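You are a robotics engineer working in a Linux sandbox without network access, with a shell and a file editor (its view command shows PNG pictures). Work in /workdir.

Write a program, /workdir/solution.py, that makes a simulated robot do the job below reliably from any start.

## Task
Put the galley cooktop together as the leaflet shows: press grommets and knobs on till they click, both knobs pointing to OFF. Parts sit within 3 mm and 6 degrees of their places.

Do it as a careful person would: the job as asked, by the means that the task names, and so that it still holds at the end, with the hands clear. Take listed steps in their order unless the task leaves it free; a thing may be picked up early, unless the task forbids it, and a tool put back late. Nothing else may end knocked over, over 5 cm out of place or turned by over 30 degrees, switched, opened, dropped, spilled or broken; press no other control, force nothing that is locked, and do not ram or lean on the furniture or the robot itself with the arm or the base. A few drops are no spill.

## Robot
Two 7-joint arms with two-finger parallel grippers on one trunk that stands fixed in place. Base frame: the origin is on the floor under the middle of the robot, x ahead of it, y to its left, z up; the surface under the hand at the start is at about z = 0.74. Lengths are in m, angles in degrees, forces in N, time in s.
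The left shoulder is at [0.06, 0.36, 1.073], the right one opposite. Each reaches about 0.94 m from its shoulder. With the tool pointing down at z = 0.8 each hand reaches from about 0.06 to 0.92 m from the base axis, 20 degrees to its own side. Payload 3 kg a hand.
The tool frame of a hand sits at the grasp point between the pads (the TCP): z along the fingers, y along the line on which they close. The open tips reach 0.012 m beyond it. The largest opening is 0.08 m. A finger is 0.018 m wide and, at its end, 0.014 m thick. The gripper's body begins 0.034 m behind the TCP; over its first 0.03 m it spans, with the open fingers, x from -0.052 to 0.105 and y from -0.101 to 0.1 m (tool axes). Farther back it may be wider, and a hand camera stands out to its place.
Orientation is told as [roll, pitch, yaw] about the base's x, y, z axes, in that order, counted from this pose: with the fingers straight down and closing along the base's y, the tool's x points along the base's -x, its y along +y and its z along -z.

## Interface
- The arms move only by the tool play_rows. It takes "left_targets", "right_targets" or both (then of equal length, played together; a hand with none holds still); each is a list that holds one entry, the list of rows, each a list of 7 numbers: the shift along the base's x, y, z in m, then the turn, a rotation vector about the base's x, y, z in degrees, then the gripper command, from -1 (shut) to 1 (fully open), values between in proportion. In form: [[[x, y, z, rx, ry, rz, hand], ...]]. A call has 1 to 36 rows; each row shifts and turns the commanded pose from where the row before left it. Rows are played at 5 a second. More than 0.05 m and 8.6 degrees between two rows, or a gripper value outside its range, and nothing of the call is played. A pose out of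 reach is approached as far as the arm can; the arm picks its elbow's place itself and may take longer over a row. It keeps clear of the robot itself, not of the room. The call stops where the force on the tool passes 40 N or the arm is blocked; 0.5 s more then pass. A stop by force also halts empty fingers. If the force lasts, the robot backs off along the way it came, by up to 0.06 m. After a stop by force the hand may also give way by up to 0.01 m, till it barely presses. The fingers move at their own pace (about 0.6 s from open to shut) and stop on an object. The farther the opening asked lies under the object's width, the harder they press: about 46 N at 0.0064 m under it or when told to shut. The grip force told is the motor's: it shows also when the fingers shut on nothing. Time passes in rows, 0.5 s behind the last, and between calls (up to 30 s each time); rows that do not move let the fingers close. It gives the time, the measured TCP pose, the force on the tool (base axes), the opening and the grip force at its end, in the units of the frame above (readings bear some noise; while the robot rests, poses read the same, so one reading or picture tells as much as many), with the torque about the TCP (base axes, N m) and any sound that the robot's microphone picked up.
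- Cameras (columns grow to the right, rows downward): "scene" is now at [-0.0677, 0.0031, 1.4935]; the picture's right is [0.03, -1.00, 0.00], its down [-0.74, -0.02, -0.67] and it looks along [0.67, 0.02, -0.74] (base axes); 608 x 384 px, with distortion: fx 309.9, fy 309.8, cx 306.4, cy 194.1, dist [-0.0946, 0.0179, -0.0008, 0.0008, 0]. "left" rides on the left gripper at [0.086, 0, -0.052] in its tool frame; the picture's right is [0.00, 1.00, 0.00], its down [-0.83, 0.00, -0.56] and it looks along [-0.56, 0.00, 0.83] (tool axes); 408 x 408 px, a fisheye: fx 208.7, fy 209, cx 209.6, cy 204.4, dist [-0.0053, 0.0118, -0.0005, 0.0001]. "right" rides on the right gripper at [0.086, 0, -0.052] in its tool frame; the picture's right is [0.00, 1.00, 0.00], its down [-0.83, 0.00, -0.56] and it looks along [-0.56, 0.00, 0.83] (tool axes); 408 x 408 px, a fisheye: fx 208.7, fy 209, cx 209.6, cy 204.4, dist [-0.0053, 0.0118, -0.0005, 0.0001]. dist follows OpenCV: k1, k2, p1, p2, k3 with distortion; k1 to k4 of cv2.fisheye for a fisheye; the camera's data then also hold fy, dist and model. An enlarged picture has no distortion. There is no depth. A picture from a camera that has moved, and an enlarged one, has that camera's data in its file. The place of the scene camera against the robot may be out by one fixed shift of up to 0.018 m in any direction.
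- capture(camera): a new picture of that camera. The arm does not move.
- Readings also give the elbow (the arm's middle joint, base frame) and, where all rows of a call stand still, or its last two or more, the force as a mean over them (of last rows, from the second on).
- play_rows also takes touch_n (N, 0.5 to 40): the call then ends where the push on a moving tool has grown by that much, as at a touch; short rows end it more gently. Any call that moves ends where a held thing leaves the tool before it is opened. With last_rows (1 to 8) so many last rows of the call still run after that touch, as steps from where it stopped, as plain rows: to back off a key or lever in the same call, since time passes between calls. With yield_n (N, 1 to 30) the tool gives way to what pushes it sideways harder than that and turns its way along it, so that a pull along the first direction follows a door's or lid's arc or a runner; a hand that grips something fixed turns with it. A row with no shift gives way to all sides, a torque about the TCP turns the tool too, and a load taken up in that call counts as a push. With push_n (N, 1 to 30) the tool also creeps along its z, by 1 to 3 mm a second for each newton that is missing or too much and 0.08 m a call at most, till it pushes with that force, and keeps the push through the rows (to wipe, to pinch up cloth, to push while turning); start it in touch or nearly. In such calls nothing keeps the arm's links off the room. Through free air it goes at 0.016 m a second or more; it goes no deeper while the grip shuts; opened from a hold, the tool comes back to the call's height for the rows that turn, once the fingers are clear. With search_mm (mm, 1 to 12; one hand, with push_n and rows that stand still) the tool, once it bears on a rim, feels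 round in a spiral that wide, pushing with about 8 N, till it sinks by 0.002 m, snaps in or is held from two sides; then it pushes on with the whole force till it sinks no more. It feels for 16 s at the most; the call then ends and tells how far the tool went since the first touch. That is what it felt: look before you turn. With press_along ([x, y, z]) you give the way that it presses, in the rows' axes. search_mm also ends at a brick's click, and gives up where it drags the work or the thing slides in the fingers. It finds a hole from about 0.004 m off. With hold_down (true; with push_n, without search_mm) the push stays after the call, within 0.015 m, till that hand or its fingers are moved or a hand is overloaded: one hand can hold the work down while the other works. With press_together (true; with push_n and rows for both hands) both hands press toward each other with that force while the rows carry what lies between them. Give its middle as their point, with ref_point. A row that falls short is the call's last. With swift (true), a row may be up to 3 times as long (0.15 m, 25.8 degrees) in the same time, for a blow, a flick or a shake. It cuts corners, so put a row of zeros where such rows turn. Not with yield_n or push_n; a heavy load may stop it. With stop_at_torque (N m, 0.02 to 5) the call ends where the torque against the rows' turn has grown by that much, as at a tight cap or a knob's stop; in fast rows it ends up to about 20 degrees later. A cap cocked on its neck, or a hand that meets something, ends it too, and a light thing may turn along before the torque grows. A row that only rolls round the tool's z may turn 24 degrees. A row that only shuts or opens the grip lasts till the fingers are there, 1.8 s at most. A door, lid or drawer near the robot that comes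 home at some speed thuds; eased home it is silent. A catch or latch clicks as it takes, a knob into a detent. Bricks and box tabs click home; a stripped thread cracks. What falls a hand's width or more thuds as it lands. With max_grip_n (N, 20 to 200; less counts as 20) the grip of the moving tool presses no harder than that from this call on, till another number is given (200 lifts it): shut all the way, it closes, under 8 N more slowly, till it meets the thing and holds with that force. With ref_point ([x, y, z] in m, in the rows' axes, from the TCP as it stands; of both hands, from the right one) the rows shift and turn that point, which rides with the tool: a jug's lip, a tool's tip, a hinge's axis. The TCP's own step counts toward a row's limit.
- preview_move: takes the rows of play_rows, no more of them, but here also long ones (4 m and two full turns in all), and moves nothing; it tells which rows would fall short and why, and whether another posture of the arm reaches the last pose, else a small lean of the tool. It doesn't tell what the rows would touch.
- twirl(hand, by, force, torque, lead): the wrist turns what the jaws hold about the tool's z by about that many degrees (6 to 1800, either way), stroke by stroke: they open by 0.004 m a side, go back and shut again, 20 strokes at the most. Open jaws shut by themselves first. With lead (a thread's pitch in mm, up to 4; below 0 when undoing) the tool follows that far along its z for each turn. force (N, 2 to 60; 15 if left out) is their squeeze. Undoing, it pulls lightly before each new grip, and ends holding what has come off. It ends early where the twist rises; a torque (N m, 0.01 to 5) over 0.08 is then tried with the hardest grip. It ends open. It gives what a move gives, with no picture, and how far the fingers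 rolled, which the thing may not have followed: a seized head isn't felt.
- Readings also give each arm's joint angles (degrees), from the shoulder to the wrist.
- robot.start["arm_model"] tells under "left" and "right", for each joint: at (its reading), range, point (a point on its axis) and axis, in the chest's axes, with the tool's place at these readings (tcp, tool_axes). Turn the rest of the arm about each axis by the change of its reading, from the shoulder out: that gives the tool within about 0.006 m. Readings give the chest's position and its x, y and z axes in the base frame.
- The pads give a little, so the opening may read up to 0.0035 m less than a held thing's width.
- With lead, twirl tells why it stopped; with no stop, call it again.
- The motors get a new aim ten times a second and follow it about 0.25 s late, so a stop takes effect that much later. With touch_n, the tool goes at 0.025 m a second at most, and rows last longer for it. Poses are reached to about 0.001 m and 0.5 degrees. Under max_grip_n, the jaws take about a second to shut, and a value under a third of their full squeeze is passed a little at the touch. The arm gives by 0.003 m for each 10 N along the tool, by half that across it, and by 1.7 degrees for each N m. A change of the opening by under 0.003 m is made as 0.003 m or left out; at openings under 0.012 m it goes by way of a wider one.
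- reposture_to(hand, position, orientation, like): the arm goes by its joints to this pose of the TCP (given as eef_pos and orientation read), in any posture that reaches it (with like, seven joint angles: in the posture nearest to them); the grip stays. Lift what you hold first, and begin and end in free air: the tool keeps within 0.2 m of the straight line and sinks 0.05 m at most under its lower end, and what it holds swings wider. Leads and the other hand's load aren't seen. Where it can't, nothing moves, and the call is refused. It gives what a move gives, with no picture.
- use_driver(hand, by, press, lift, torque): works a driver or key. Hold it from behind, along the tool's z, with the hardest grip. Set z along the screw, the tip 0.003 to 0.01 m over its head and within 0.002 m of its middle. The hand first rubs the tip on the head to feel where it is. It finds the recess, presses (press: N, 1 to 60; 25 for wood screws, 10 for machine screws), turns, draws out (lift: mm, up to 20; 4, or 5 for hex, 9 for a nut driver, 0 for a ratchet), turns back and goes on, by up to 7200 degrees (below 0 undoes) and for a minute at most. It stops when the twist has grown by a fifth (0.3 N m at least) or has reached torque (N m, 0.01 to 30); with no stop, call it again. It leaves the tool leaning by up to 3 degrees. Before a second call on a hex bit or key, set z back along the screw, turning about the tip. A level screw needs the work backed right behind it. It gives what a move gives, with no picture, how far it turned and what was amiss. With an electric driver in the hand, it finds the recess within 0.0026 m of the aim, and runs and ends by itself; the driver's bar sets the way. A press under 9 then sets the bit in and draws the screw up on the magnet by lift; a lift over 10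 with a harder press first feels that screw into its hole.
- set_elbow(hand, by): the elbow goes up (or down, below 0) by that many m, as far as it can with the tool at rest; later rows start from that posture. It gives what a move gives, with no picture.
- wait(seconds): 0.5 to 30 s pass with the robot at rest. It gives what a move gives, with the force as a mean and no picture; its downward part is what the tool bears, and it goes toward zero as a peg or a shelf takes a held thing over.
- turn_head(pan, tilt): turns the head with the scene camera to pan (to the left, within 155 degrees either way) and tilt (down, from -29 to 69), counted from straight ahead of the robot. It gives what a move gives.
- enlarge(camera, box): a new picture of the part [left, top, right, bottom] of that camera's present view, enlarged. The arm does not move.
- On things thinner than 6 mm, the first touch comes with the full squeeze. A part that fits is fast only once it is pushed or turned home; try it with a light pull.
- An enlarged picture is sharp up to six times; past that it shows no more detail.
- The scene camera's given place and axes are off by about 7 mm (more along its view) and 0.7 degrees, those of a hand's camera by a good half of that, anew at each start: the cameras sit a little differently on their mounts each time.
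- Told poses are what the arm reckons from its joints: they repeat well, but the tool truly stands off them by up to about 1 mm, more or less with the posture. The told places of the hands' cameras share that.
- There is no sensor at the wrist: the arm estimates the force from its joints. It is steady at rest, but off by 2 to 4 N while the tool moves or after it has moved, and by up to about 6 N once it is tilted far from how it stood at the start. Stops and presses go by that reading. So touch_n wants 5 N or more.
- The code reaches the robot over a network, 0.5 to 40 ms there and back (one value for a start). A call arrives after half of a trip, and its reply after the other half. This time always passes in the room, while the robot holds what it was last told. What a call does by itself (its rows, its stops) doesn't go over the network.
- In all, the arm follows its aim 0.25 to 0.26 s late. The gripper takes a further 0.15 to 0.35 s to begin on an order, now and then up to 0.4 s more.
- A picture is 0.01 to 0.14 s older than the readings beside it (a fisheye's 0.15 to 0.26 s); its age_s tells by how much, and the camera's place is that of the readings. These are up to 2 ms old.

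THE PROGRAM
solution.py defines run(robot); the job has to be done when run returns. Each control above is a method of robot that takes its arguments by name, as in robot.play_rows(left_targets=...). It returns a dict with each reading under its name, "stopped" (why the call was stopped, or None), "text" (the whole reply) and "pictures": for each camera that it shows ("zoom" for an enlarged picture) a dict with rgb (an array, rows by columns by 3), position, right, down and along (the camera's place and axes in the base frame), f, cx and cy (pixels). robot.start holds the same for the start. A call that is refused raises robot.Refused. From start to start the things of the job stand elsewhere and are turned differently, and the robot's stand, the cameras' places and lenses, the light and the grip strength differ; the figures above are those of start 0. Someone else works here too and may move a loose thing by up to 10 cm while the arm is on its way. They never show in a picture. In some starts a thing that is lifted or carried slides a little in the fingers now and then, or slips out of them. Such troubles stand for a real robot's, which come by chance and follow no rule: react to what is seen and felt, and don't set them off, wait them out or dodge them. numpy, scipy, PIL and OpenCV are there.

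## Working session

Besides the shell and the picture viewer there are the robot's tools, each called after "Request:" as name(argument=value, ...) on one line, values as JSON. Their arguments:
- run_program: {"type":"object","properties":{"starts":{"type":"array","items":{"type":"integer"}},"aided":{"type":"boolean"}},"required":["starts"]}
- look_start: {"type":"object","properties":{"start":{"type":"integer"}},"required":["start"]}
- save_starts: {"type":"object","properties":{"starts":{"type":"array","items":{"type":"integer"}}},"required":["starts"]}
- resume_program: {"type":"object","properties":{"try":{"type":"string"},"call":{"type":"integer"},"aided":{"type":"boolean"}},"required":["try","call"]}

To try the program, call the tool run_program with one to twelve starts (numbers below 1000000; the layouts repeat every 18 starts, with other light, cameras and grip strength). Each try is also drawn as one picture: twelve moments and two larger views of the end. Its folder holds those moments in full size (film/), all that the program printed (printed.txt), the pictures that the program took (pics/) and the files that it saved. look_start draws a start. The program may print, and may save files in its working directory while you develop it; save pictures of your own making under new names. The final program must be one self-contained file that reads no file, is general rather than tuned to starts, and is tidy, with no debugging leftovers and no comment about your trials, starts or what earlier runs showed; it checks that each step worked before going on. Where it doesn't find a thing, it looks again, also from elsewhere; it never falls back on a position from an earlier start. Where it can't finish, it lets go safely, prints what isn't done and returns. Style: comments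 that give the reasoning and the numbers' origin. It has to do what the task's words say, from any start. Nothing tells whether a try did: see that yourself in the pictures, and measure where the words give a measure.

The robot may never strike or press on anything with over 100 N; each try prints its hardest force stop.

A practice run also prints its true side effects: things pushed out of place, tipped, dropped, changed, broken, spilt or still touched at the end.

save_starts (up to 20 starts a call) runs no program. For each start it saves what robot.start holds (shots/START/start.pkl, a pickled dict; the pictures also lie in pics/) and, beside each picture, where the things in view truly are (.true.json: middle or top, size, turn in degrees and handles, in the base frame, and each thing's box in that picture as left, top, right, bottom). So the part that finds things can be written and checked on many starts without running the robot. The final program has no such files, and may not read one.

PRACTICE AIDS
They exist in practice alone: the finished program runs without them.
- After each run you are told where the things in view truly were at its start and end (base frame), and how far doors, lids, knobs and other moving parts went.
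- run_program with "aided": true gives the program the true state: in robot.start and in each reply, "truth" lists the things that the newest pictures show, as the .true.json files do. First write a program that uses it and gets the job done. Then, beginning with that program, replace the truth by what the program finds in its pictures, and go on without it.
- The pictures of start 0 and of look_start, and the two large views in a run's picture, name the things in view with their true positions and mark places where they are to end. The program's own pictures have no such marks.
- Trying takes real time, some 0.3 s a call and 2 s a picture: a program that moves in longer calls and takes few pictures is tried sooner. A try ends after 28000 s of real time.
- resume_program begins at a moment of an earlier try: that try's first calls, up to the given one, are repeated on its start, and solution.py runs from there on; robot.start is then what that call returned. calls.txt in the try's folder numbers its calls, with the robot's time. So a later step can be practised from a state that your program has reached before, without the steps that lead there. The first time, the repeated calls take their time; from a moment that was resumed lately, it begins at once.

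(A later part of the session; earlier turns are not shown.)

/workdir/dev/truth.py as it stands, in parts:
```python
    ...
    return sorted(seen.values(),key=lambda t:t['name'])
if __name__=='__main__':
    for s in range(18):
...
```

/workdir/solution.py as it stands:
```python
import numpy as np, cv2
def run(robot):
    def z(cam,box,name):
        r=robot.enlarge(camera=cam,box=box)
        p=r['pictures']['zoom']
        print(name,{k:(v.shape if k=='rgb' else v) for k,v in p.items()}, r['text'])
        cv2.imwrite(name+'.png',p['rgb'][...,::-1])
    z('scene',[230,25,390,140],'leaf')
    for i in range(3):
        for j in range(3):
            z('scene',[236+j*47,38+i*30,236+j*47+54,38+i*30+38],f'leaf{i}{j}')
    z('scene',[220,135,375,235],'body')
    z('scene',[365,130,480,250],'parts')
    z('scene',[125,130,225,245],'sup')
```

Request:
run_program(starts=[3], aided=true)

```text
start 3: the program ran to its end; ended at 1 s after 13 calls; force stops 0; side effects: none; picture: runs/003_start3/film.png
truly, at the start (base frame, m): pan support middle [0.376, 0.409, 0.768], turned 30.0 degrees; pan support middle [0.554, 0.402, 0.772], turned 88.0 degrees; large burner crown middle [0.593, -0.284, 0.759], turned 135.0 degrees; large burner disc middle [0.644, -0.379, 0.753], turned -120.0 degrees; small burner crown middle [0.512, -0.2, 0.759], turned -124.0 degrees; small burner disc middle [0.475, -0.295, 0.756], turned -90.0 degrees; knob bezel middle [0.405, -0.205, 0.753], turned -90.0 degrees; knob bezel middle [0.405, -0.29, 0.753], turned -90.0 degrees; rubber grommet middle [0.333, -0.389, 0.758], turned -91.0 degrees; rubber grommet middle [0.409, -0.419, 0.748], turned -28.0 degrees; rubber grommet middle [0.422, -0.334, 0.757],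 turned 170.0 degrees; rubber grommet middle [0.657, -0.283, 0.749], turned -168.0 degrees; cooktop knob middle [0.296, 0.102, 0.759], turned 111.0 degrees; cooktop knob middle [0.335, -0.29, 0.762], turned -125.0 degrees; galley cooktop leaflet middle [0.794, 0.011, 0.873], turned -90.0 degrees; cooktop body middle [0.46, 0.03, 0.783], turned -90.0 degrees
truly, at the end (base frame, m): pan support middle [0.376, 0.409, 0.768], turned 30.0 degrees; pan support middle [0.554, 0.402, 0.772], turned 88.0 degrees; large burner crown middle [0.593, -0.284, 0.759], turned 135.0 degrees; large burner disc middle [0.644, -0.379, 0.753], turned -120.0 degrees; small burner crown middle [0.512, -0.2, 0.759], turned -124.0 degrees; small burner disc middle [0.475, -0.295, 0.756], turned -90.0 degrees; knob bezel middle [0.405, -0.205, 0.753], turned -90.0 degrees; knob bezel middle [0.405, -0.29, 0.753], turned -90.0 degrees; rubber grommet middle [0.333, -0.389, 0.758], turned -91.0 degrees; rubber grommet middle [0.409, -0.419, 0.748], turned -28.0 degrees; rubber grommet middle [0.422, -0.334, 0.757], turned 170.0 degrees; rubber grommet middle [0.657, -0.283, 0.749], turned -168.0 degrees; cooktop knob middle [0.296, 0.102, 0.759], turned 111.0 degrees; cooktop knob middle [0.335, -0.29, 0.762], turned -125.0 degrees; galley cooktop leaflet middle [0.794, 0.011, 0.873], turned -90.0 degrees; cooktop body middle [0.46, 0.03, 0.783], turned -90.0 degrees
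af11 {'position': array([-0.0753,  0.0018,  1.484 ]), 'right': array([ 0.0204, -0.9998,  0.    ]), 'down': array([-0.8075, -0.0165, -0.5896]), 'along': array([ 0.5895,  0.012 , -0.8077]), 'f': 3188.4, 'cx': 268.5, 'cy': 1253.7, 'age_s': 0.089, 'rgb': (384, 608, 3)} 9.80 times; it has an f, cx and cy of its own
leaf12 {'position': array([-0.0753,  0.0018,  1.484 ]), 'right': array([ 0.0204, -0.9998,  0.    ]), 'down': array([-0.8075, -0.0165, -0.5896]), 'along': array([ 0.5895,  0.012 , -0.8077]), 'f': 3145.0, 'cx': -192.7, 'cy': 1241.8, 'age_s': 0.095, 'rgb': (384, 608, 3)} 9.67 times; it has an f, cx and cy of its own
leaf20 {'position': array([-0.0753,  0.0018,  1.484 ]), 'right': array([ 0.0204, -0.9998,  0.    ]), 'down': array([-0.8075, -0.0165, -0.5896]), 'along': array([ 0.5895,  0.012 , -0.8077]), 'f': 3203.2, 'cx': 735.9, 'cy': 958.1, 'age_s': 0.102, 'rgb': (384, 608, 3)} 9.84 times; it has an f, cx and cy of its own
leaf21 {'position': array([-0.0753,  0.0018,  1.484 ]), 'right': array([ 0.0204, -0.9998,  0.    ]), 'down': array([-0.8075, -0.0165, -0.5896]), 'along': array([ 0.5895,  0.012 , -0.8077]), 'f': 3233.1, 'cx': 268.0, 'cy': 963.5, 'age_s': 0.109, 'rgb': (384, 608, 3)} 9.94 times; it has an f, cx and cy of its own
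leaf22 {'position': array([-0.0753,  0.0018,  1.484 ]), 'right': array([ 0.0204, -0.9998,  0.    ]), 'down': array([-0.8075, -0.0165, -0.5896]), 'along': array([ 0.5895,  0.012 , -0.8077]), 'f': 3203.2, 'cx': -199.2, 'cy': 958.1, 'age_s': 0.115, 'rgb': (384, 608, 3)} 9.84 times; it has an f, cx and cy of its own
body {'position': array([-0.0753,  0.0018,  1.484 ]), 'right': array([ 0.0204, -0.9998,  0.    ]), 'down': array([-0.8075, -0.0165, -0.5896]), 'along': array([ 0.5895,  0.012 , -0.8077]), 'f': 1236.6, 'cx': 338.5, 'cy': 226.7, 'age_s': 0.098, 'rgb': (384, 608, 3)} 3.80 times; it has an f, cx and cy of its own
parts {'position': array([-0.0753,  0.0018,  1.484 ]), 'right': array([ 0.0204, -0.9998,  0.    ]), 'down': array([-0.8075, -0.0165, -0.5896]), 'along': array([ 0.5895,  0.012 , -0.8077]), 'f': 1010.1, 'cx': -64.7, 'cy': 204.8, 'age_s': 0.105, 'rgb': (384, 608, 3)} 3.10 times; it has an f, cx and cy of its own
sup {'position': array([-0.0753,  0.0018,  1.484 ]), 'right': array([ 0.0204, -0.9998,  0.    ]), 'down': array([-0.8075, -0.0164, -0.5896]), 'along': array([ 0.5895,  0.012 , -0.8077]), 'f': 1049.9, 'cx': 739.0, 'cy': 213.7, 'age_s': 0.088, 'rgb': (384, 608, 3)} 3.23 times; it has an f, cx and cy of its own
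```

```bash
cd /workdir/runs/003_start3; ls . pics; python3 -c "
import cv2,numpy as np,glob
import os
d='.' if os.path.exists('leaf00.png') else 'files'
m=np.vstack([np.hstack([cv2.imread(f'{d}/leaf{i}{j}.png') for j in range(3)]) for i in range(3)])
cv2.imwrite('/workdir/dev/leaf.png',m)
m=np.hstack([cv2.imread(f'{d}/{n}.png') for n in ['sup','body','parts']])
cv2.imwrite('/workdir/dev/parts.png',m)
"
```

```text
.:
body.png
calls.txt
film
film.png
leaf.png
leaf00.png
leaf01.png
leaf02.png
leaf10.png
leaf11.png
leaf12.png
leaf20.png
leaf21.png
leaf22.png
parts.png
pics
printed.txt
solution.py
sup.png

pics:
000_left.json
000_left.png
000_right.json
000_right.png
000_scene.json
000_scene.png
001_zoom.json
001_zoom.png
002_zoom.json
002_zoom.png
003_zoom.json
003_zoom.png
004_zoom.json
004_zoom.png
005_zoom.json
005_zoom.png
006_zoom.json
006_zoom.png
007_zoom.json
007_zoom.png
008_zoom.json
008_zoom.png
009_zoom.json
009_zoom.png
010_zoom.json
010_zoom.png
011_zoom.json
011_zoom.png
012_zoom.json
012_zoom.png
013_zoom.json
013_zoom.png
```

View /workdir/dev/leaf.png

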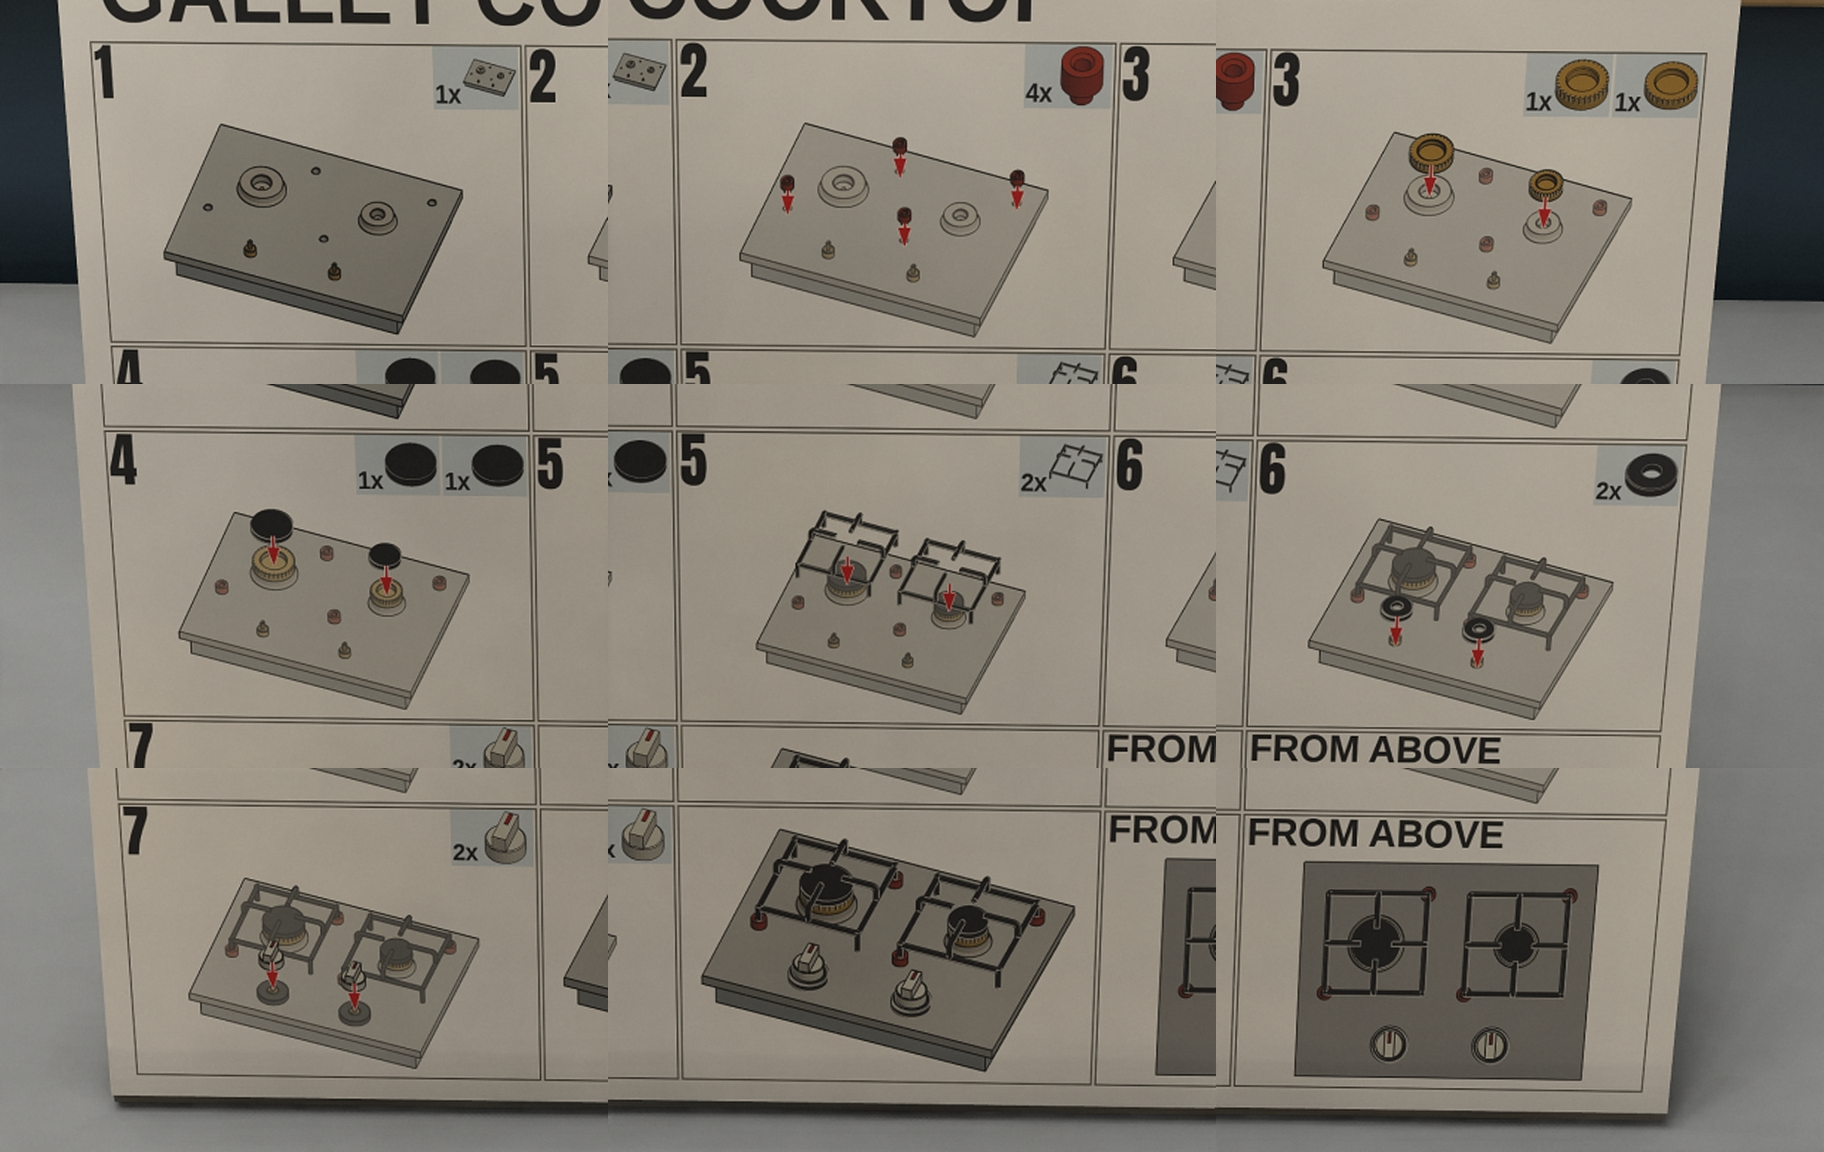

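View /workdir/dev/parts.png

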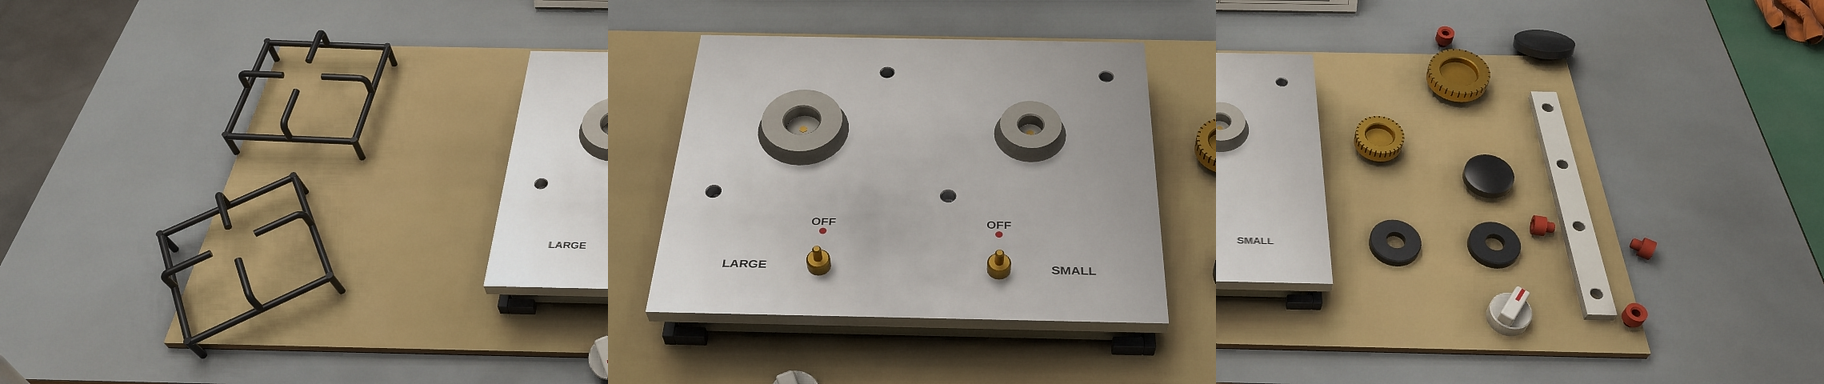

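View /workdir/runs/003_start3/film.png

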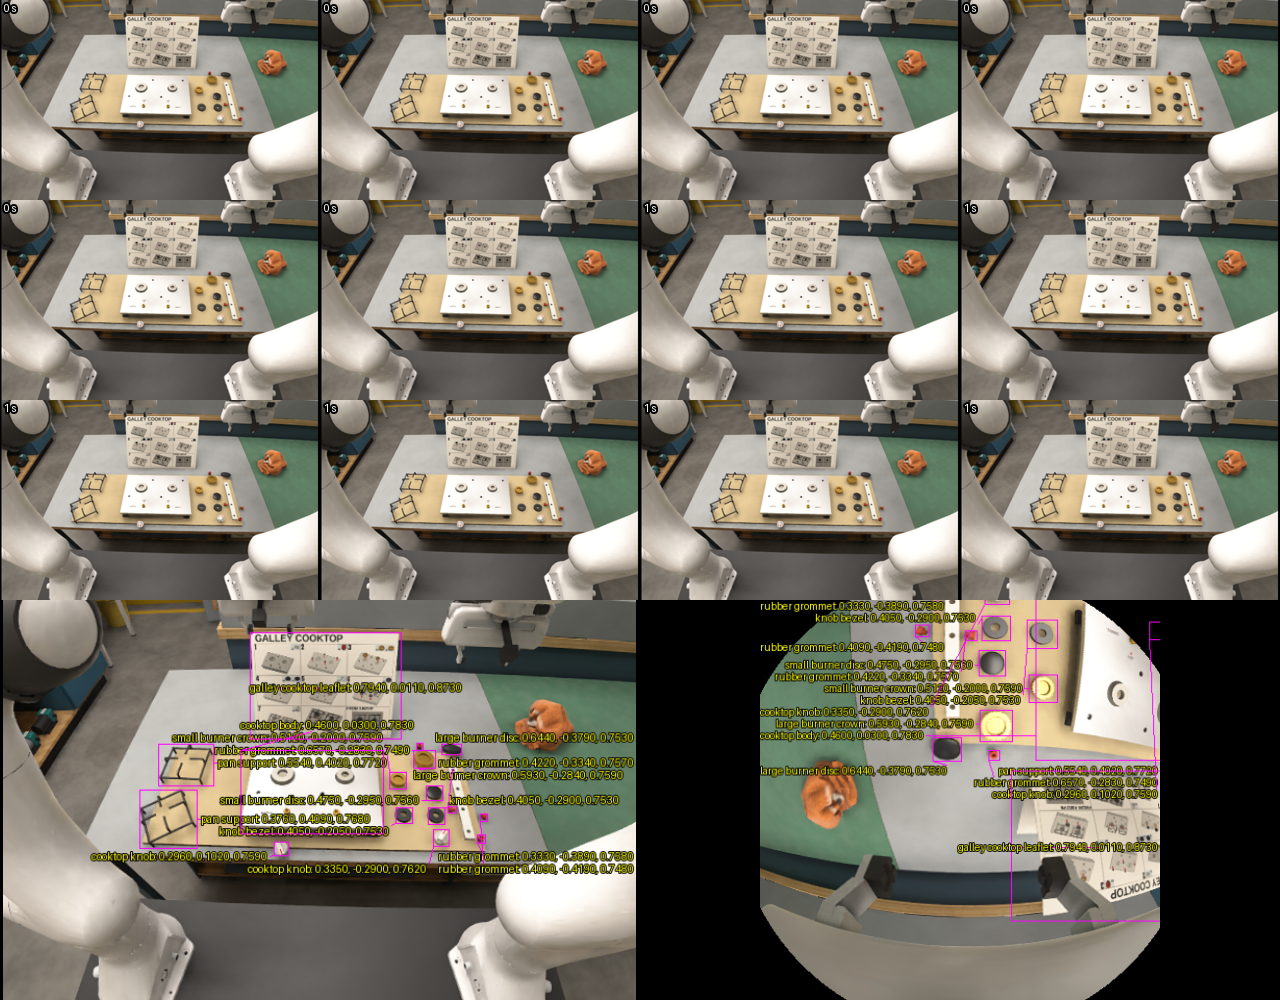

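```bash
cd /workdir; cat > dev/explib.py <<'E'
import numpy as np, cv2, time, pickle
from scipy.spatial.transform import Rotation as Rot
R0=np.diag([-1.,1.,-1.])
def rpy(r,p,y): return Rot.from_euler('xyz',[r,p,y],degrees=True).as_matrix()@R0
class Arm:
    def __init__(s,robot,side):
        s.robot=robot; s.side=side; s.g=1.0; s.read(robot.start)
    def read(s,r):
        s.r=r; s.p=np.array(r[s.side+'_eef_pos'],float); s.R=rpy(*r[s.side+'_orientation'])
        s.w=r[s.side+'_gripper_width']; s.f=np.array(r[s.side+'_contact_force']); s.q=r[s.side+'_joint angles']
    def rows(s,rows,**k):
        r=s.robot.play_rows(**{s.side+'_targets':[[list(map(float,x)) for x in rows]]},**k); s.read(r)
        if r['stopped']: print('STOP',r['stopped'])
        return r
    def move(s,p=None,R=None,w=None,step=0.04,astep=8,**k):
        if w is not None: s.g=w/0.04-1
        d=np.zeros(3) if p is None else np.array(p)-s.p
        rv=np.zeros(3) if R is None else Rot.from_matrix(R@s.R.T).as_rotvec(degrees=True)
        n=max(1,int(np.ceil(max(np.linalg.norm(d)/step,np.linalg.norm(rv)/astep))))
        rows=[[*(d/n),*(rv/n),s.g]]*n+[[0]*6+[s.g]]*2
        for i in range(0,len(rows),36):
            r=s.rows(rows[i:i+36],**k)
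            if r['stopped']: break
        return r
    def cam(s):
        return s.p+s.R@np.array([0.086,0,-0.052]), s.R@np.array([[0,1,0],[-0.8274,0,-0.5617],[-0.5617,0,0.8274]]).T
    def zoom(s,P,half,name=None):
        c,C=s.cam(); v=C.T@(np.array(P)-c); d=np.linalg.norm(v); th=np.arccos(v[2]/d); r=np.hypot(v[0],v[1])+1e-9
        pic=s.robot.start['pictures'].get(s.side) or dict(cx=209,cy=204,f=209)
        u=pic['cx']+pic['f']*th*v[0]/r; w=pic['cy']+pic['f']*th*v[1]/r; h=max(pic['f']*half/d,12)
        box=[int(max(0,u-h)),int(max(0,w-h)),int(min(408,u+h)),int(min(408,w+h))]
        r=s.robot.enlarge(camera=s.side,box=box); z=r['pictures']['zoom']
        if name:
            cv2.imwrite(name+'.png',z['rgb'][...,::-1]); pickle.dump(dict(z,tool=(s.p,s.R),truth=r.get('truth'),box=box),open(name+'.pkl','wb'))
        return z
    def aim(s,P,dist,yaw=0,pitch=0):
        R=rpy(0,pitch,yaw); c=np.array(P)-dist*(R@np.array([-0.5617,0,0.8274]))
        s.move(c-R@np.array([0.086,0,-0.052]),R)
E
cat dev/explib.py - > solution.py <<'E'
def run(robot):
    R=Arm(robot,'right'); L=Arm(robot,'left')
    t=time.time()
    r=R.move([0.5,-0.3,0.95]); print(time.time()-t, r.keys(), r['pictures'].keys(), r['text']); print(r['truth'])
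    for n,P,h in [('gside',[0.409,-0.419,0.748],.02),('gup',[0.333,-0.389,0.758],.02),('knob',[0.335,-0.29,0.762],.03),('bezel',[0.405,-0.205,0.753],.035),('sdisc',[0.475,-0.295,0.756],.035),('scrown',[0.512,-0.2,0.759],.035),('lcrown',[0.593,-0.284,0.759],.04),('ldisc',[0.644,-0.379,0.753],.04)]:
        R.aim(P,0.16); t=time.time(); z=R.zoom(P,h,n); print(n,time.time()-t,R.p,{k:(v.shape if k=='rgb' else v) for k,v in z.items()})
    R.move([0.5,-0.3,0.95])
    for n,P,h in [('shaft',[0.375,-0.03,0.8],.02),('sbase',[0.5,-0.05,0.8],.04),('hole',[0.445,0.005,0.795],.02)]:
        R.aim(P,0.15); z=R.zoom(P,h,n)
    R.move([0.5,-0.3,0.95])
    L.aim([0.554,0.402,0.772],0.25); L.zoom([0.554,0.402,0.772],0.09,'sup')
    print(robot.capture(camera='left')['text'])
E
```

```text
(no output)
```

Request:
run_program(starts=[3], aided=true)

```text
start 3: the program ran to its end; ended at 30 s after 28 calls; force stops 0; side effects: none; picture: runs/004_start3/film.png
truly, at the start (base frame, m): pan support middle [0.376, 0.409, 0.768], turned 30.0 degrees; pan support middle [0.554, 0.402, 0.772], turned 88.0 degrees; large burner crown middle [0.593, -0.284, 0.759], turned 135.0 degrees; large burner disc middle [0.644, -0.379, 0.753], turned -120.0 degrees; small burner crown middle [0.512, -0.2, 0.759], turned -124.0 degrees; small burner disc middle [0.475, -0.295, 0.756], turned -90.0 degrees; knob bezel middle [0.405, -0.205, 0.753], turned -90.0 degrees; knob bezel middle [0.405, -0.29, 0.753], turned -90.0 degrees; rubber grommet middle [0.333, -0.389, 0.758], turned -91.0 degrees; rubber grommet middle [0.409, -0.419, 0.748], turned -28.0 degrees; rubber grommet middle [0.422, -0.334, 0.757], turned 170.0 degrees; rubber grommet middle [0.657,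 -0.283, 0.749], turned -168.0 degrees; cooktop knob middle [0.296, 0.102, 0.759], turned 111.0 degrees; cooktop knob middle [0.335, -0.29, 0.762], turned -125.0 degrees; galley cooktop leaflet middle [0.794, 0.011, 0.873], turned -90.0 degrees; cooktop body middle [0.46, 0.03, 0.783], turned -90.0 degrees
truly, at the end (base frame, m): pan support middle [0.376, 0.409, 0.768], turned 30.0 degrees; pan support middle [0.554, 0.402, 0.772], turned 88.0 degrees; large burner crown middle [0.593, -0.284, 0.759], turned 135.0 degrees; large burner disc middle [0.644, -0.379, 0.753], turned -120.0 degrees; small burner crown middle [0.512, -0.2, 0.759], turned -124.0 degrees; small burner disc middle [0.475, -0.295, 0.756], turned -90.0 degrees; knob bezel middle [0.405, -0.205, 0.753], turned -90.0 degrees; knob bezel middle [0.405, -0.29, 0.753], turned -90.0 degrees; rubber grommet middle [0.333, -0.389, 0.758], turned -91.0 degrees; rubber grommet middle [0.409, -0.419, 0.748], turned -28.0 degrees; rubber grommet middle [0.422, -0.334, 0.757], turned 170.0 degrees; rubber grommet middle [0.657, -0.283, 0.749], turned -168.0 degrees; cooktop knob middle [0.296, 0.102, 0.759], turned 111.0 degrees; cooktop knob middle [0.335, -0.29, 0.762], turned -125.0 degrees; cooktop body middle [0.46, 0.03, 0.783], turned -90.0 degrees; cooktop kit board middle [0.47, 0.03, 0.75], turned -90.0 degrees
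]}]
gside 1.0457608699798584 [ 0.4058 -0.4196  0.8282] {'position': array([ 0.3199, -0.4205,  0.8798]), 'right': array([-2.2e-03,  1.0e+00, -2.0e-04]), 'down': array([0.8263, 0.002 , 0.5634]), 'along': array([ 0.5634,  0.001 , -0.8263]), 'f': 1522.0, 'cx': 200.5, 'cy': 214.1, 'age_s': 0.191, 'rgb': (408, 408, 3)}
gup 1.2560174465179443 [ 0.329  -0.3885  0.8386] {'position': array([ 0.2433, -0.3896,  0.8905]), 'right': array([-1.8e-03,  1.0e+00, -2.0e-04]), 'down': array([0.8276, 0.0016, 0.5612]), 'along': array([ 0.5612,  0.001 , -0.8276]), 'f': 1522.0, 'cx': 215.5, 'cy': 206.6, 'age_s': 0.204, 'rgb': (408, 408, 3)}
knob 0.9375457763671875 [ 0.3311 -0.2897  0.8425] {'position': array([ 0.2455, -0.2908,  0.8942]), 'right': array([-1.7e-03,  1.0e+00,  8.0e-04]), 'down': array([0.8275, 0.001 , 0.5613]), 'along': array([ 0.5613,  0.0016, -0.8275]), 'f': 1064.4, 'cx': 207.1, 'cy': 206.1, 'age_s': 0.182, 'rgb': (408, 408, 3)}
bezel 0.9643700122833252 [ 0.4008 -0.2056  0.8339] {'position': array([ 0.3154, -0.2069,  0.8859]), 'right': array([-1.4e-03,  1.0e+00,  8.0e-04]), 'down': array([8.278e-01, 8.000e-04, 5.611e-01]), 'along': array([ 0.5611,  0.0015, -0.8278]), 'f': 904.5, 'cx': 204.4, 'cy': 208.0, 'age_s': 0.203, 'rgb': (408, 408, 3)}
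sdisc 1.320892333984375 [ 0.4711 -0.2953  0.8359] {'position': array([ 0.3857, -0.2965,  0.8878]), 'right': array([-1.7e-03,  1.0e+00,  3.0e-04]), 'down': array([0.8282, 0.0012, 0.5604]), 'along': array([ 0.5604,  0.0011, -0.8282]), 'f': 905.7, 'cx': 204.1, 'cy': 203.2, 'age_s': 0.201, 'rgb': (408, 408, 3)}
scrown 1.5337820053100586 [ 0.5078 -0.1994  0.8398] {'position': array([ 0.4224, -0.2005,  0.8916]), 'right': array([-1.9e-03,  1.0e+00, -2.0e-04]), 'down': array([0.828 , 0.0016, 0.5608]), 'along': array([ 0.5608,  0.0009, -0.828 ]), 'f': 904.5, 'cx': 208.8, 'cy': 203.5, 'age_s': 0.189, 'rgb': (408, 408, 3)}
lcrown 1.0678529739379883 [ 0.5894 -0.2847  0.8391] {'position': array([ 0.5039, -0.2854,  0.8904]), 'right': array([ 5.1e-03,  1.0e+00, -7.0e-04]), 'down': array([ 0.8259, -0.0039,  0.5638]), 'along': array([ 0.5638, -0.0035, -0.826 ]), 'f': 775.3, 'cx': 200.0, 'cy': 207.4, 'age_s': 0.177, 'rgb': (408, 408, 3)}
ldisc 0.8500423431396484 [ 0.6402 -0.3786  0.8337] {'position': array([ 0.5545, -0.3803,  0.8851]), 'right': array([-0.0053,  1.    ,  0.0052]), 'down': array([0.826 , 0.0015, 0.5636]), 'along': array([ 0.5636,  0.0073, -0.826 ]), 'f': 776.2, 'cx': 210.2, 'cy': 207.4, 'age_s': 0.198, 'rgb': (408, 408, 3)}
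taken
```

```bash
cd /workdir/runs/004_start3; head -c 2500 printed.txt; echo; cat calls.txt | cut -c1-200; ls pics; cat > /workdir/dev/mos.py <<'E'
import cv2,numpy as np,sys
def mos(files,out,cols=4,scale=1):
    ims=[cv2.imread(f) if isinstance(f,str) else f for f in files]
    ims=[cv2.resize(i,None,fx=scale,fy=scale,interpolation=cv2.INTER_CUBIC) if scale!=1 else i for i in ims]
    h=max(i.shape[0] for i in ims); w=max(i.shape[1] for i in ims)
    rows=(len(ims)+cols-1)//cols
    m=np.zeros((rows*h,cols*w,3),np.uint8)
    for k,i in enumerate(ims):
        m[k//cols*h:k//cols*h+i.shape[0],k%cols*w:k%cols*w+i.shape[1]]=i
        if isinstance(files[k],str): cv2.putText(m,files[k].split('/')[-1][:-4],(k%cols*w+3,k//cols*h+14),0,0.5,(0,255,0),1)
    cv2.imwrite(out,m)
if __name__=='__main__':
    mos(sys.argv[3:],sys.argv[1],int(sys.argv[2]))
E
python3 /workdir/dev/mos.py /workdir/dev/m.png 4 {gside,gup,knob,bezel,sdisc,scrown,lcrown,ldisc,shaft,sbase,hole,sup}.png
```

```text
3.1946046352386475 dict_keys(['stopped', 'text', 'clock', 'left_eef_pos', 'left_orientation', 'left_contact_force', 'left_mean force', 'left_moment', 'left_gripper_width', 'left_grasp_force', 'left_joint angles', 'left_elbow', 'right_eef_pos', 'right_orientation', 'right_contact_force', 'right_mean force', 'right_moment', 'right_gripper_width', 'right_grasp_force', 'right_joint angles', 'right_elbow', "right joints allow a turn about the tool's z of", 'chest position', 'chest axes', 'head pan, tilt', 'truth', 'pictures']) dict_keys([]) clock: 1.9
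left_eef_pos: [0.6623, 0.129, 1.1097]
left_orientation: [0.0, 0.1, -0.1]
left_contact_force: [0.1, -0.3, 0.0]
left_mean force: [0.09, -0.28, -0.07]
left_moment: [-0.03, -0.02, 0.08]
left_gripper_width: 0.08
left_grasp_force: 0.0
left_joint angles: [14.8, 16.1, 7.1, 91.6, -2.0, 72.5, 22.2]
left_elbow: [0.2179, 0.3079, 1.3541]
right_eef_pos: [0.4998, -0.2997, 0.9499]
right_orientation: [-0.1, -0.1, 0.0]
right_contact_force: [-0.2, 1.7, 1.4]
right_mean force: [-0.43, 1.81, 0.92]
right_moment: [-0.08, -0.04, 0.11]
right_gripper_width: 0.08
right_grasp_force: 0.1
right_joint angles: [5.4, -6.8, 2.5, 146.6, 0.3, 40.1, 7.6]
right_elbow: [0.1039, -0.3521, 1.3971]
right joints allow a turn about the tool's z of: [110.0, -220.0]
chest position: [-0.0, -0.0, 1.073]
chest axes: [[1.0, 0.0, 0.0], [0.0, 1.0, 0.0], [0.0, 0.0, 1.0]]
head pan, tilt: [1.2, 53.9]
[{'name': 'pan support', 'centre': [0.376, 0.409, 0.768], 'size': [0.122, 0.122, 0.047], 'yaw': 30.0, 'tilt': 4, 'foot_top_z': [0.74, 0.796]}, {'name': 'pan support', 'centre': [0.554, 0.402, 0.772], 'size': [0.122, 0.122, 0.047], 'yaw': 88.0, 'tilt': 0, 'foot_top_z': [0.749, 0.796]}, {'name': 'large burner crown', 'centre': [0.593, -0.284, 0.759], 'size': [0.058, 0.058, 0.021], 'yaw': 135.0, 'tilt': 0, 'foot_top_z': [0.749, 0.77]}, {'name': 'large burner disc', 'centre': [0.644, -0.379, 0.753], 'size': [0.058, 0.058, 0.015], 'yaw': -120.0, 'tilt': 23, 'foot_top_z': [0.731, 0.776]}, {'name': 'small burner crown', 'centre': [0.512, -0.2, 0.759], 'size': [0.044, 0.044, 0.021], 'yaw': -124.0, 'tilt': 0, 'foot_top_z': [0.749, 0.77]}, {'name': 'small burner disc', 'centre': [0.475, -0.295, 0.756], 'size': [0.044, 0.044, 0.015], 'yaw': -90.0, 'tilt': 0, 'foot_top_z': [0.749, 0.764]}, {'name': 'knob bezel', 'centre': [0.405, -0.205, 0.753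], 'size': [0.044, 0.044, 0.008], 'yaw': -90.0, 'tilt': 0, 'foot_top_z': [0.749, 0.757]}, {'name': 'knob bezel', 'centre': [0.405, -0.29, 0.753],
1 1.9 s play_rows
2 3.9 s play_rows
3 3.9 s enlarge
4 7.0 s play_rows
5 7.0 s enlarge
6 8.5 s play_rows
7 8.5 s enlarge
8 10.1 s play_rows
9 10.1 s enlarge
10 11.6 s play_rows
11 11.7 s enlarge
12 13.2 s play_rows
13 13.2 s enlarge
14 14.8 s play_rows
15 14.8 s enlarge
16 16.3 s play_rows
17 16.3 s enlarge
18 18.3 s play_rows
19 20.8 s play_rows
20 20.8 s enlarge
21 22.6 s play_rows
22 22.6 s enlarge
23 23.9 s play_rows
24 23.9 s enlarge
25 26.7 s play_rows
26 29.6 s play_rows
27 29.6 s enlarge
28 29.6 s capture
000_left.json
000_left.png
000_right.json
000_right.png
000_scene.json
000_scene.png
003_zoom.json
003_zoom.png
006_zoom.json
006_zoom.png
008_zoom.json
008_zoom.png
010_zoom.json
010_zoom.png
012_zoom.json
012_zoom.png
015_zoom.json
015_zoom.png
017_zoom.json
017_zoom.png
019_zoom.json
019_zoom.png
023_zoom.json
023_zoom.png
025_zoom.json
025_zoom.png
028_zoom.json
028_zoom.png
032_zoom.json
032_zoom.png
033_left.json
033_left.png
```

View /workdir/dev/m.png

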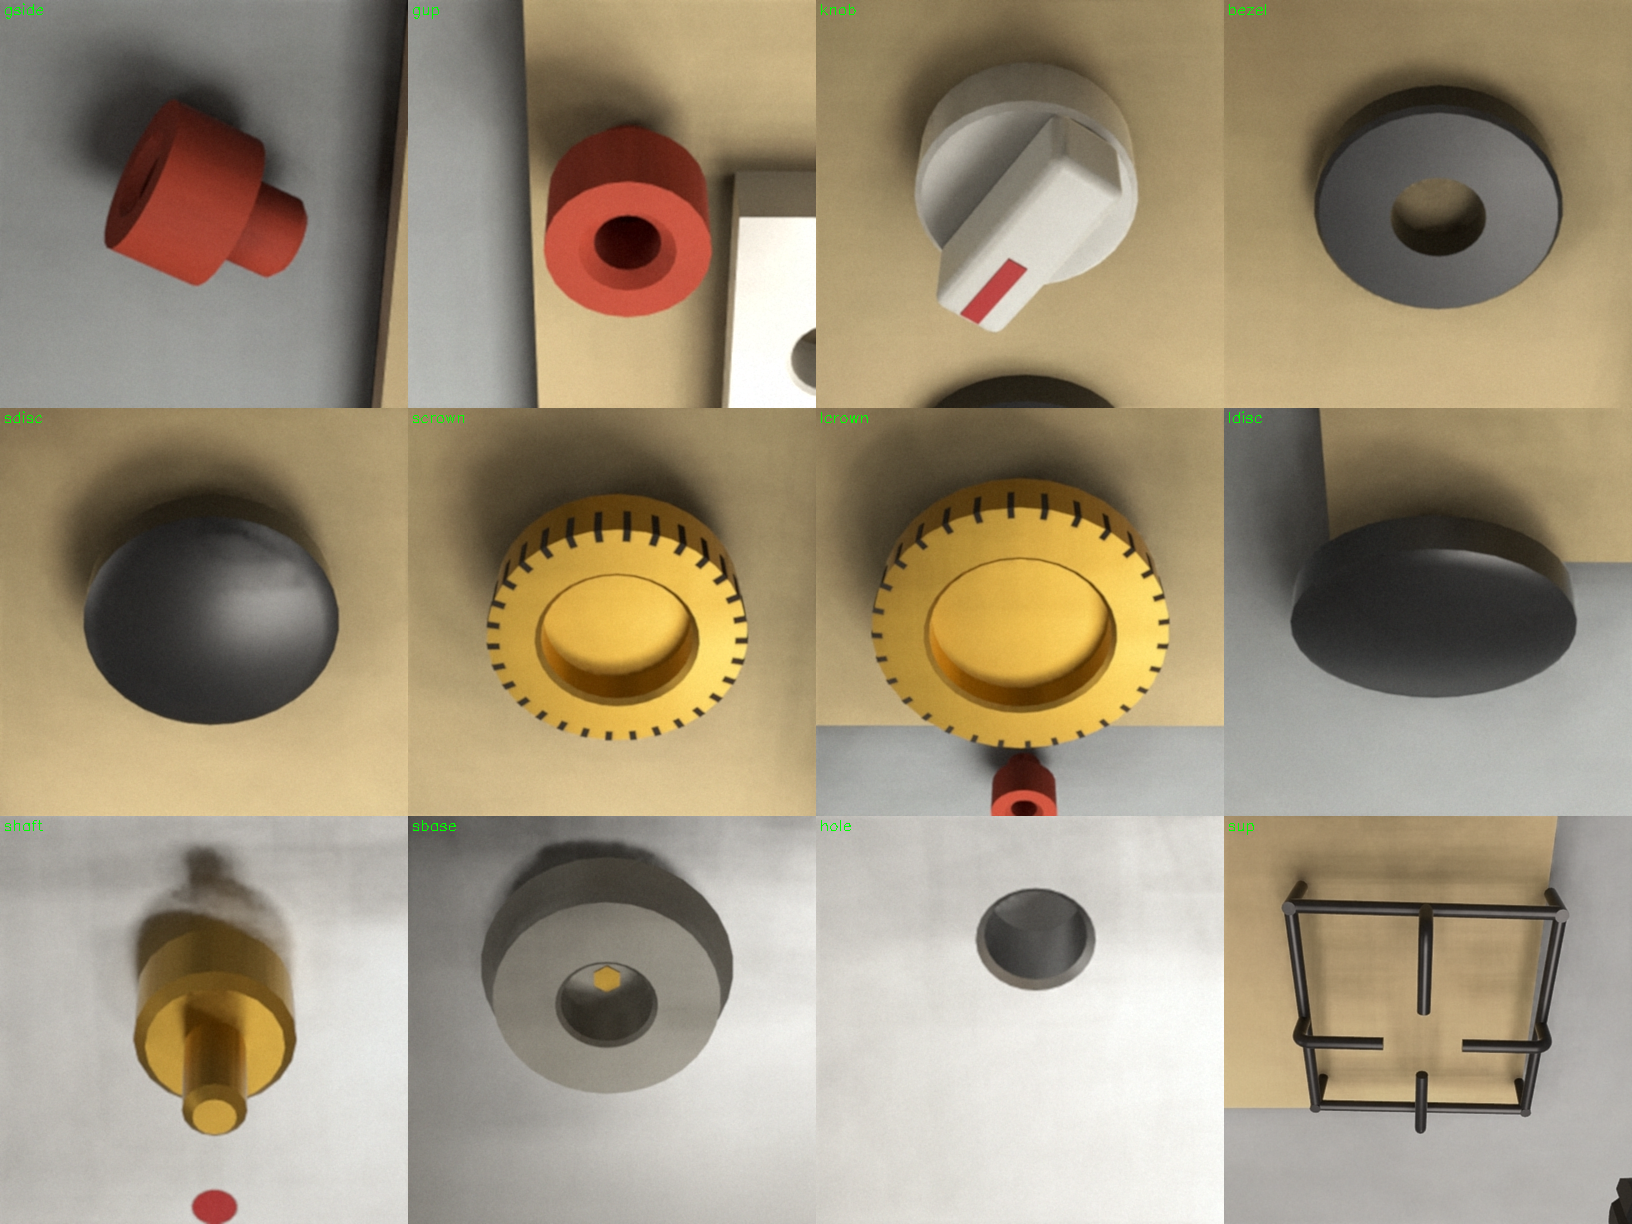

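```bash
cd /workdir; cat dev/explib.py - > solution.py <<'E'
def run(robot):
    R=Arm(robot,'right'); L=Arm(robot,'left')
    L.move([0.5,0.4,1.05])
    R.move([0.5,-0.3,0.95])
    p=R.p.copy()
    t=time.time()
    for d in [(0.03,0,0),(0,0.03,0),(0.001,0,0),(0.0005,0,0),(0.0002,0,0),(0,0,0),(0,0,0),(-0.0317,-0.03,0),(0,0,0),(0.03,0,0),(-0.03,0,0),(0.03,0,0),(-0.03,0,0)]:
        r=R.rows([[*d,0,0,0,1]]); p+=d; print(d,np.round((R.p-p)*1000,1),r['right_orientation'],R.f,r['clock'],round(time.time()-t,1))
    B=np.array([0.46,0.03,0.794])
    k=0
    for P,d,yaw,pitch,h in [((0,0,0),.33,0,0,.2),((0,0,0),.33,60,0,.2),((0,0,0),.33,120,0,.2),((0,0,0),.33,-60,0,.2),((0,0,0),.33,0,30,.2),((0,0,0),.33,90,25,.2),((0,0,0),.3,0,-15,.2)]:
        R.aim(B+P,d,yaw,pitch); R.zoom(B+P,h,f'body{k}'); 
        for j,Q in enumerate([(0.04,0.08,0),(0.04,-0.08,0),(-0.07,0,0)]): R.zoom(B+Q,0.09,f'body{k}_{j}')
        print(k,R.p,R.q,round(time.time()-t,1)); k+=1
    R.move([0.45,-0.05,1.0],rpy(0,0,0))
    # the hand as the other camera sees it
    Lr=rpy(0,-56,-90)
    L.move([0.45,0.22,1.08],Lr)
    L.zoom([0.43,-0.05,1.05],0.16,'hand0')
    for i,y in enumerate([45,90,135]):
        R.move([0.45,-0.05,1.0],rpy(0,0,y)); L.zoom([0.45,-0.05,1.05],0.16,f'hand{i+1}')
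    R.move([0.45,-0.05,1.0],rpy(0,0,0)); L.zoom(R.p,0.05,'hand4')
    R.move([0.45,-0.05,1.0],rpy(0,0,90)); L.zoom(R.p,0.07,'hand5')
    R.move(w=0.017); L.zoom(R.p,0.05,'hand6'); R.zoom(R.p,0.04,'hand7'); 
    cv2.imwrite('own.png',robot.capture(camera='right')['pictures']['right']['rgb'][...,::-1])
    z=robot.enlarge(camera='right',box=[40,0,380,280])['pictures']['zoom']; print({k:(v.shape if k=='rgb' else v) for k,v in z.items()}); cv2.imwrite('own1.png',z['rgb'][...,::-1])
    z=robot.enlarge(camera='right',box=[20,100,120,200])['pictures']['zoom']; print({k:(v.shape if k=='rgb' else v) for k,v in z.items()}); cv2.imwrite('own2.png',z['rgb'][...,::-1])
    print(robot.preview_move(right_targets=[[[0.3,0.3,-0.2,0,0,0,1]]]))
E
```

```text
(no output)
```

Request:
run_program(starts=[3], aided=true)

```text
start 3: the program ran to its end; ended at 62 s after 70 calls; force stops 0; side effects: none; picture: runs/005_start3/film.png
truly, at the start (base frame, m): pan support middle [0.376, 0.409, 0.768], turned 30.0 degrees; pan support middle [0.554, 0.402, 0.772], turned 88.0 degrees; large burner crown middle [0.593, -0.284, 0.759], turned 135.0 degrees; large burner disc middle [0.644, -0.379, 0.753], turned -120.0 degrees; small burner crown middle [0.512, -0.2, 0.759], turned -124.0 degrees; small burner disc middle [0.475, -0.295, 0.756], turned -90.0 degrees; knob bezel middle [0.405, -0.205, 0.753], turned -90.0 degrees; knob bezel middle [0.405, -0.29, 0.753], turned -90.0 degrees; rubber grommet middle [0.333, -0.389, 0.758], turned -91.0 degrees; rubber grommet middle [0.409, -0.419, 0.748], turned -28.0 degrees; rubber grommet middle [0.422, -0.334, 0.757], turned 170.0 degrees; rubber grommet middle [0.657, -0.283, 0.749], turned -168.0 degrees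; cooktop knob middle [0.296, 0.102, 0.759], turned 111.0 degrees; cooktop knob middle [0.335, -0.29, 0.762], turned -125.0 degrees; galley cooktop leaflet middle [0.794, 0.011, 0.873], turned -90.0 degrees; cooktop body middle [0.46, 0.03, 0.783], turned -90.0 degrees
truly, at the end (base frame, m): pan support middle [0.376, 0.409, 0.768], turned 30.0 degrees; pan support middle [0.554, 0.402, 0.772], turned 88.0 degrees; large burner crown middle [0.593, -0.284, 0.759], turned 135.0 degrees; large burner disc middle [0.644, -0.379, 0.753], turned -120.0 degrees; small burner crown middle [0.512, -0.2, 0.759], turned -124.0 degrees; small burner disc middle [0.475, -0.295, 0.756], turned -90.0 degrees; knob bezel middle [0.405, -0.205, 0.753], turned -90.0 degrees; knob bezel middle [0.405, -0.29, 0.753], turned -90.0 degrees; rubber grommet middle [0.333, -0.389, 0.758], turned -91.0 degrees; rubber grommet middle [0.409, -0.419, 0.748], turned -28.0 degrees; rubber grommet middle [0.422, -0.334, 0.757], turned 170.0 degrees; rubber grommet middle [0.657, -0.283, 0.749], turned -168.0 degrees; cooktop knob middle [0.296, 0.102, 0.759], turned 111.0 degrees; cooktop knob middle [0.335, -0.29, 0.762], turned -125.0 degrees; cooktop body middle [0.46, 0.03, 0.783], turned -90.0 degrees; cooktop kit board middle [0.47, 0.03, 0.75], turned -90.0 degrees
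': 'row 1 (row 1: the arm is stretched; short by 0.125 m and 0.0 degrees; no clear posture reaches the last pose from here)', 'truth': [{'name': 'pan support', 'centre': [0.376, 0.409, 0.768], 'size': [0.122, 0.122, 0.047], 'yaw': 30.0, 'tilt': 4, 'foot_top_z': [0.74, 0.796]}, {'name': 'pan support', 'centre': [0.554, 0.402, 0.772], 'size': [0.122, 0.122, 0.047], 'yaw': 88.0, 'tilt': 0, 'foot_top_z': [0.749, 0.796]}, {'name': 'large burner crown', 'centre': [0.593, -0.284, 0.759], 'size': [0.058, 0.058, 0.021], 'yaw': 135.0, 'tilt': 0, 'foot_top_z': [0.749, 0.77]}, {'name': 'large burner disc', 'centre': [0.644, -0.379, 0.753], 'size': [0.058, 0.058, 0.015], 'yaw': -120.0, 'tilt': 23, 'foot_top_z': [0.731, 0.776]}, {'name': 'small burner crown', 'centre': [0.512, -0.2, 0.759], 'size': [0.044, 0.044, 0.021], 'yaw': -124.0, 'tilt': 0, 'foot_top_z': [0.749, 0.77]}, {'name': 'small burner disc', 'centre': [0.475, -0.295, 0.756], 'size': [0.044, 0.044, 0.015], 'yaw': -90.0, 'tilt': 0, 'foot_top_z': [0.749, 0.764]}, {'name': 'knob bezel', 'centre': [0.405, -0.205, 0.753], 'size': [0.044, 0.044, 0.008], 'yaw': -90.0, 'tilt': 0, 'foot_top_z': [0.749, 0.757]}, {'name': 'knob bezel', 'centre': [0.405, -0.29, 0.753], 'size': [0.044, 0.044, 0.008], 'yaw': -90.0, 'tilt': 0, 'foot_top_z': [0.749, 0.757]}, {'name': 'rubber grommet', 'centre': [0.333, -0.389, 0.758], 'size': [0.017, 0.017, 0.018], 'yaw': -91.0, 'tilt': 0, 'foot_top_z': [0.749, 0.767]}, {'name': 'rubber grommet', 'centre': [0.409, -0.419, 0.748], 'size': [0.017, 0.017, 0.018], 'yaw': -28.0, 'tilt': 90, 'foot_top_z': [0.738, 0.759]}, {'name': 'rubber grommet', 'centre': [0.422, -0.334, 0.757], 'size': [0.017, 0.017, 0.018], 'yaw': 170.0, 'tilt': 90, 'foot_top_z': [0.747, 0.768]}, {'name': 'rubber grommet', 'centre': [0.657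, -0.283, 0.749], 'size': [0.017, 0.017, 0.018], 'yaw': -168.0, 'tilt': 0, 'foot_top_z': [0.74, 0.758]}, {'name': 'cooktop knob', 'centre': [0.296, 0.102, 0.759], 'size': [0.034, 0.034, 0.026], 'yaw': 111.0, 'tilt': 25, 'foot_top_z': [0.738, 0.78]}, {'name': 'cooktop knob', 'centre': [0.335, -0.29, 0.762], 'size': [0.034, 0.034, 0.026], 'yaw': -125.0, 'tilt': 0, 'foot_top_z': [0.749, 0.775]}, {'name': 'cooktop body', 'centre': [0.46, 0.03, 0.783], 'size': [0.34, 0.25, 0.068], 'yaw': -90.0, 'tilt': 0, 'foot_top_z': [0.749, 0.817]}, {'name': 'cooktop kit board', 'centre': [0.47, 0.03, 0.75], 'size': [0.86, 0.33, 0.021], 'yaw': -90.0, 'tilt': 0, 'foot_top_z': [0.74, 0.761]}], 'pictures': {}}
```

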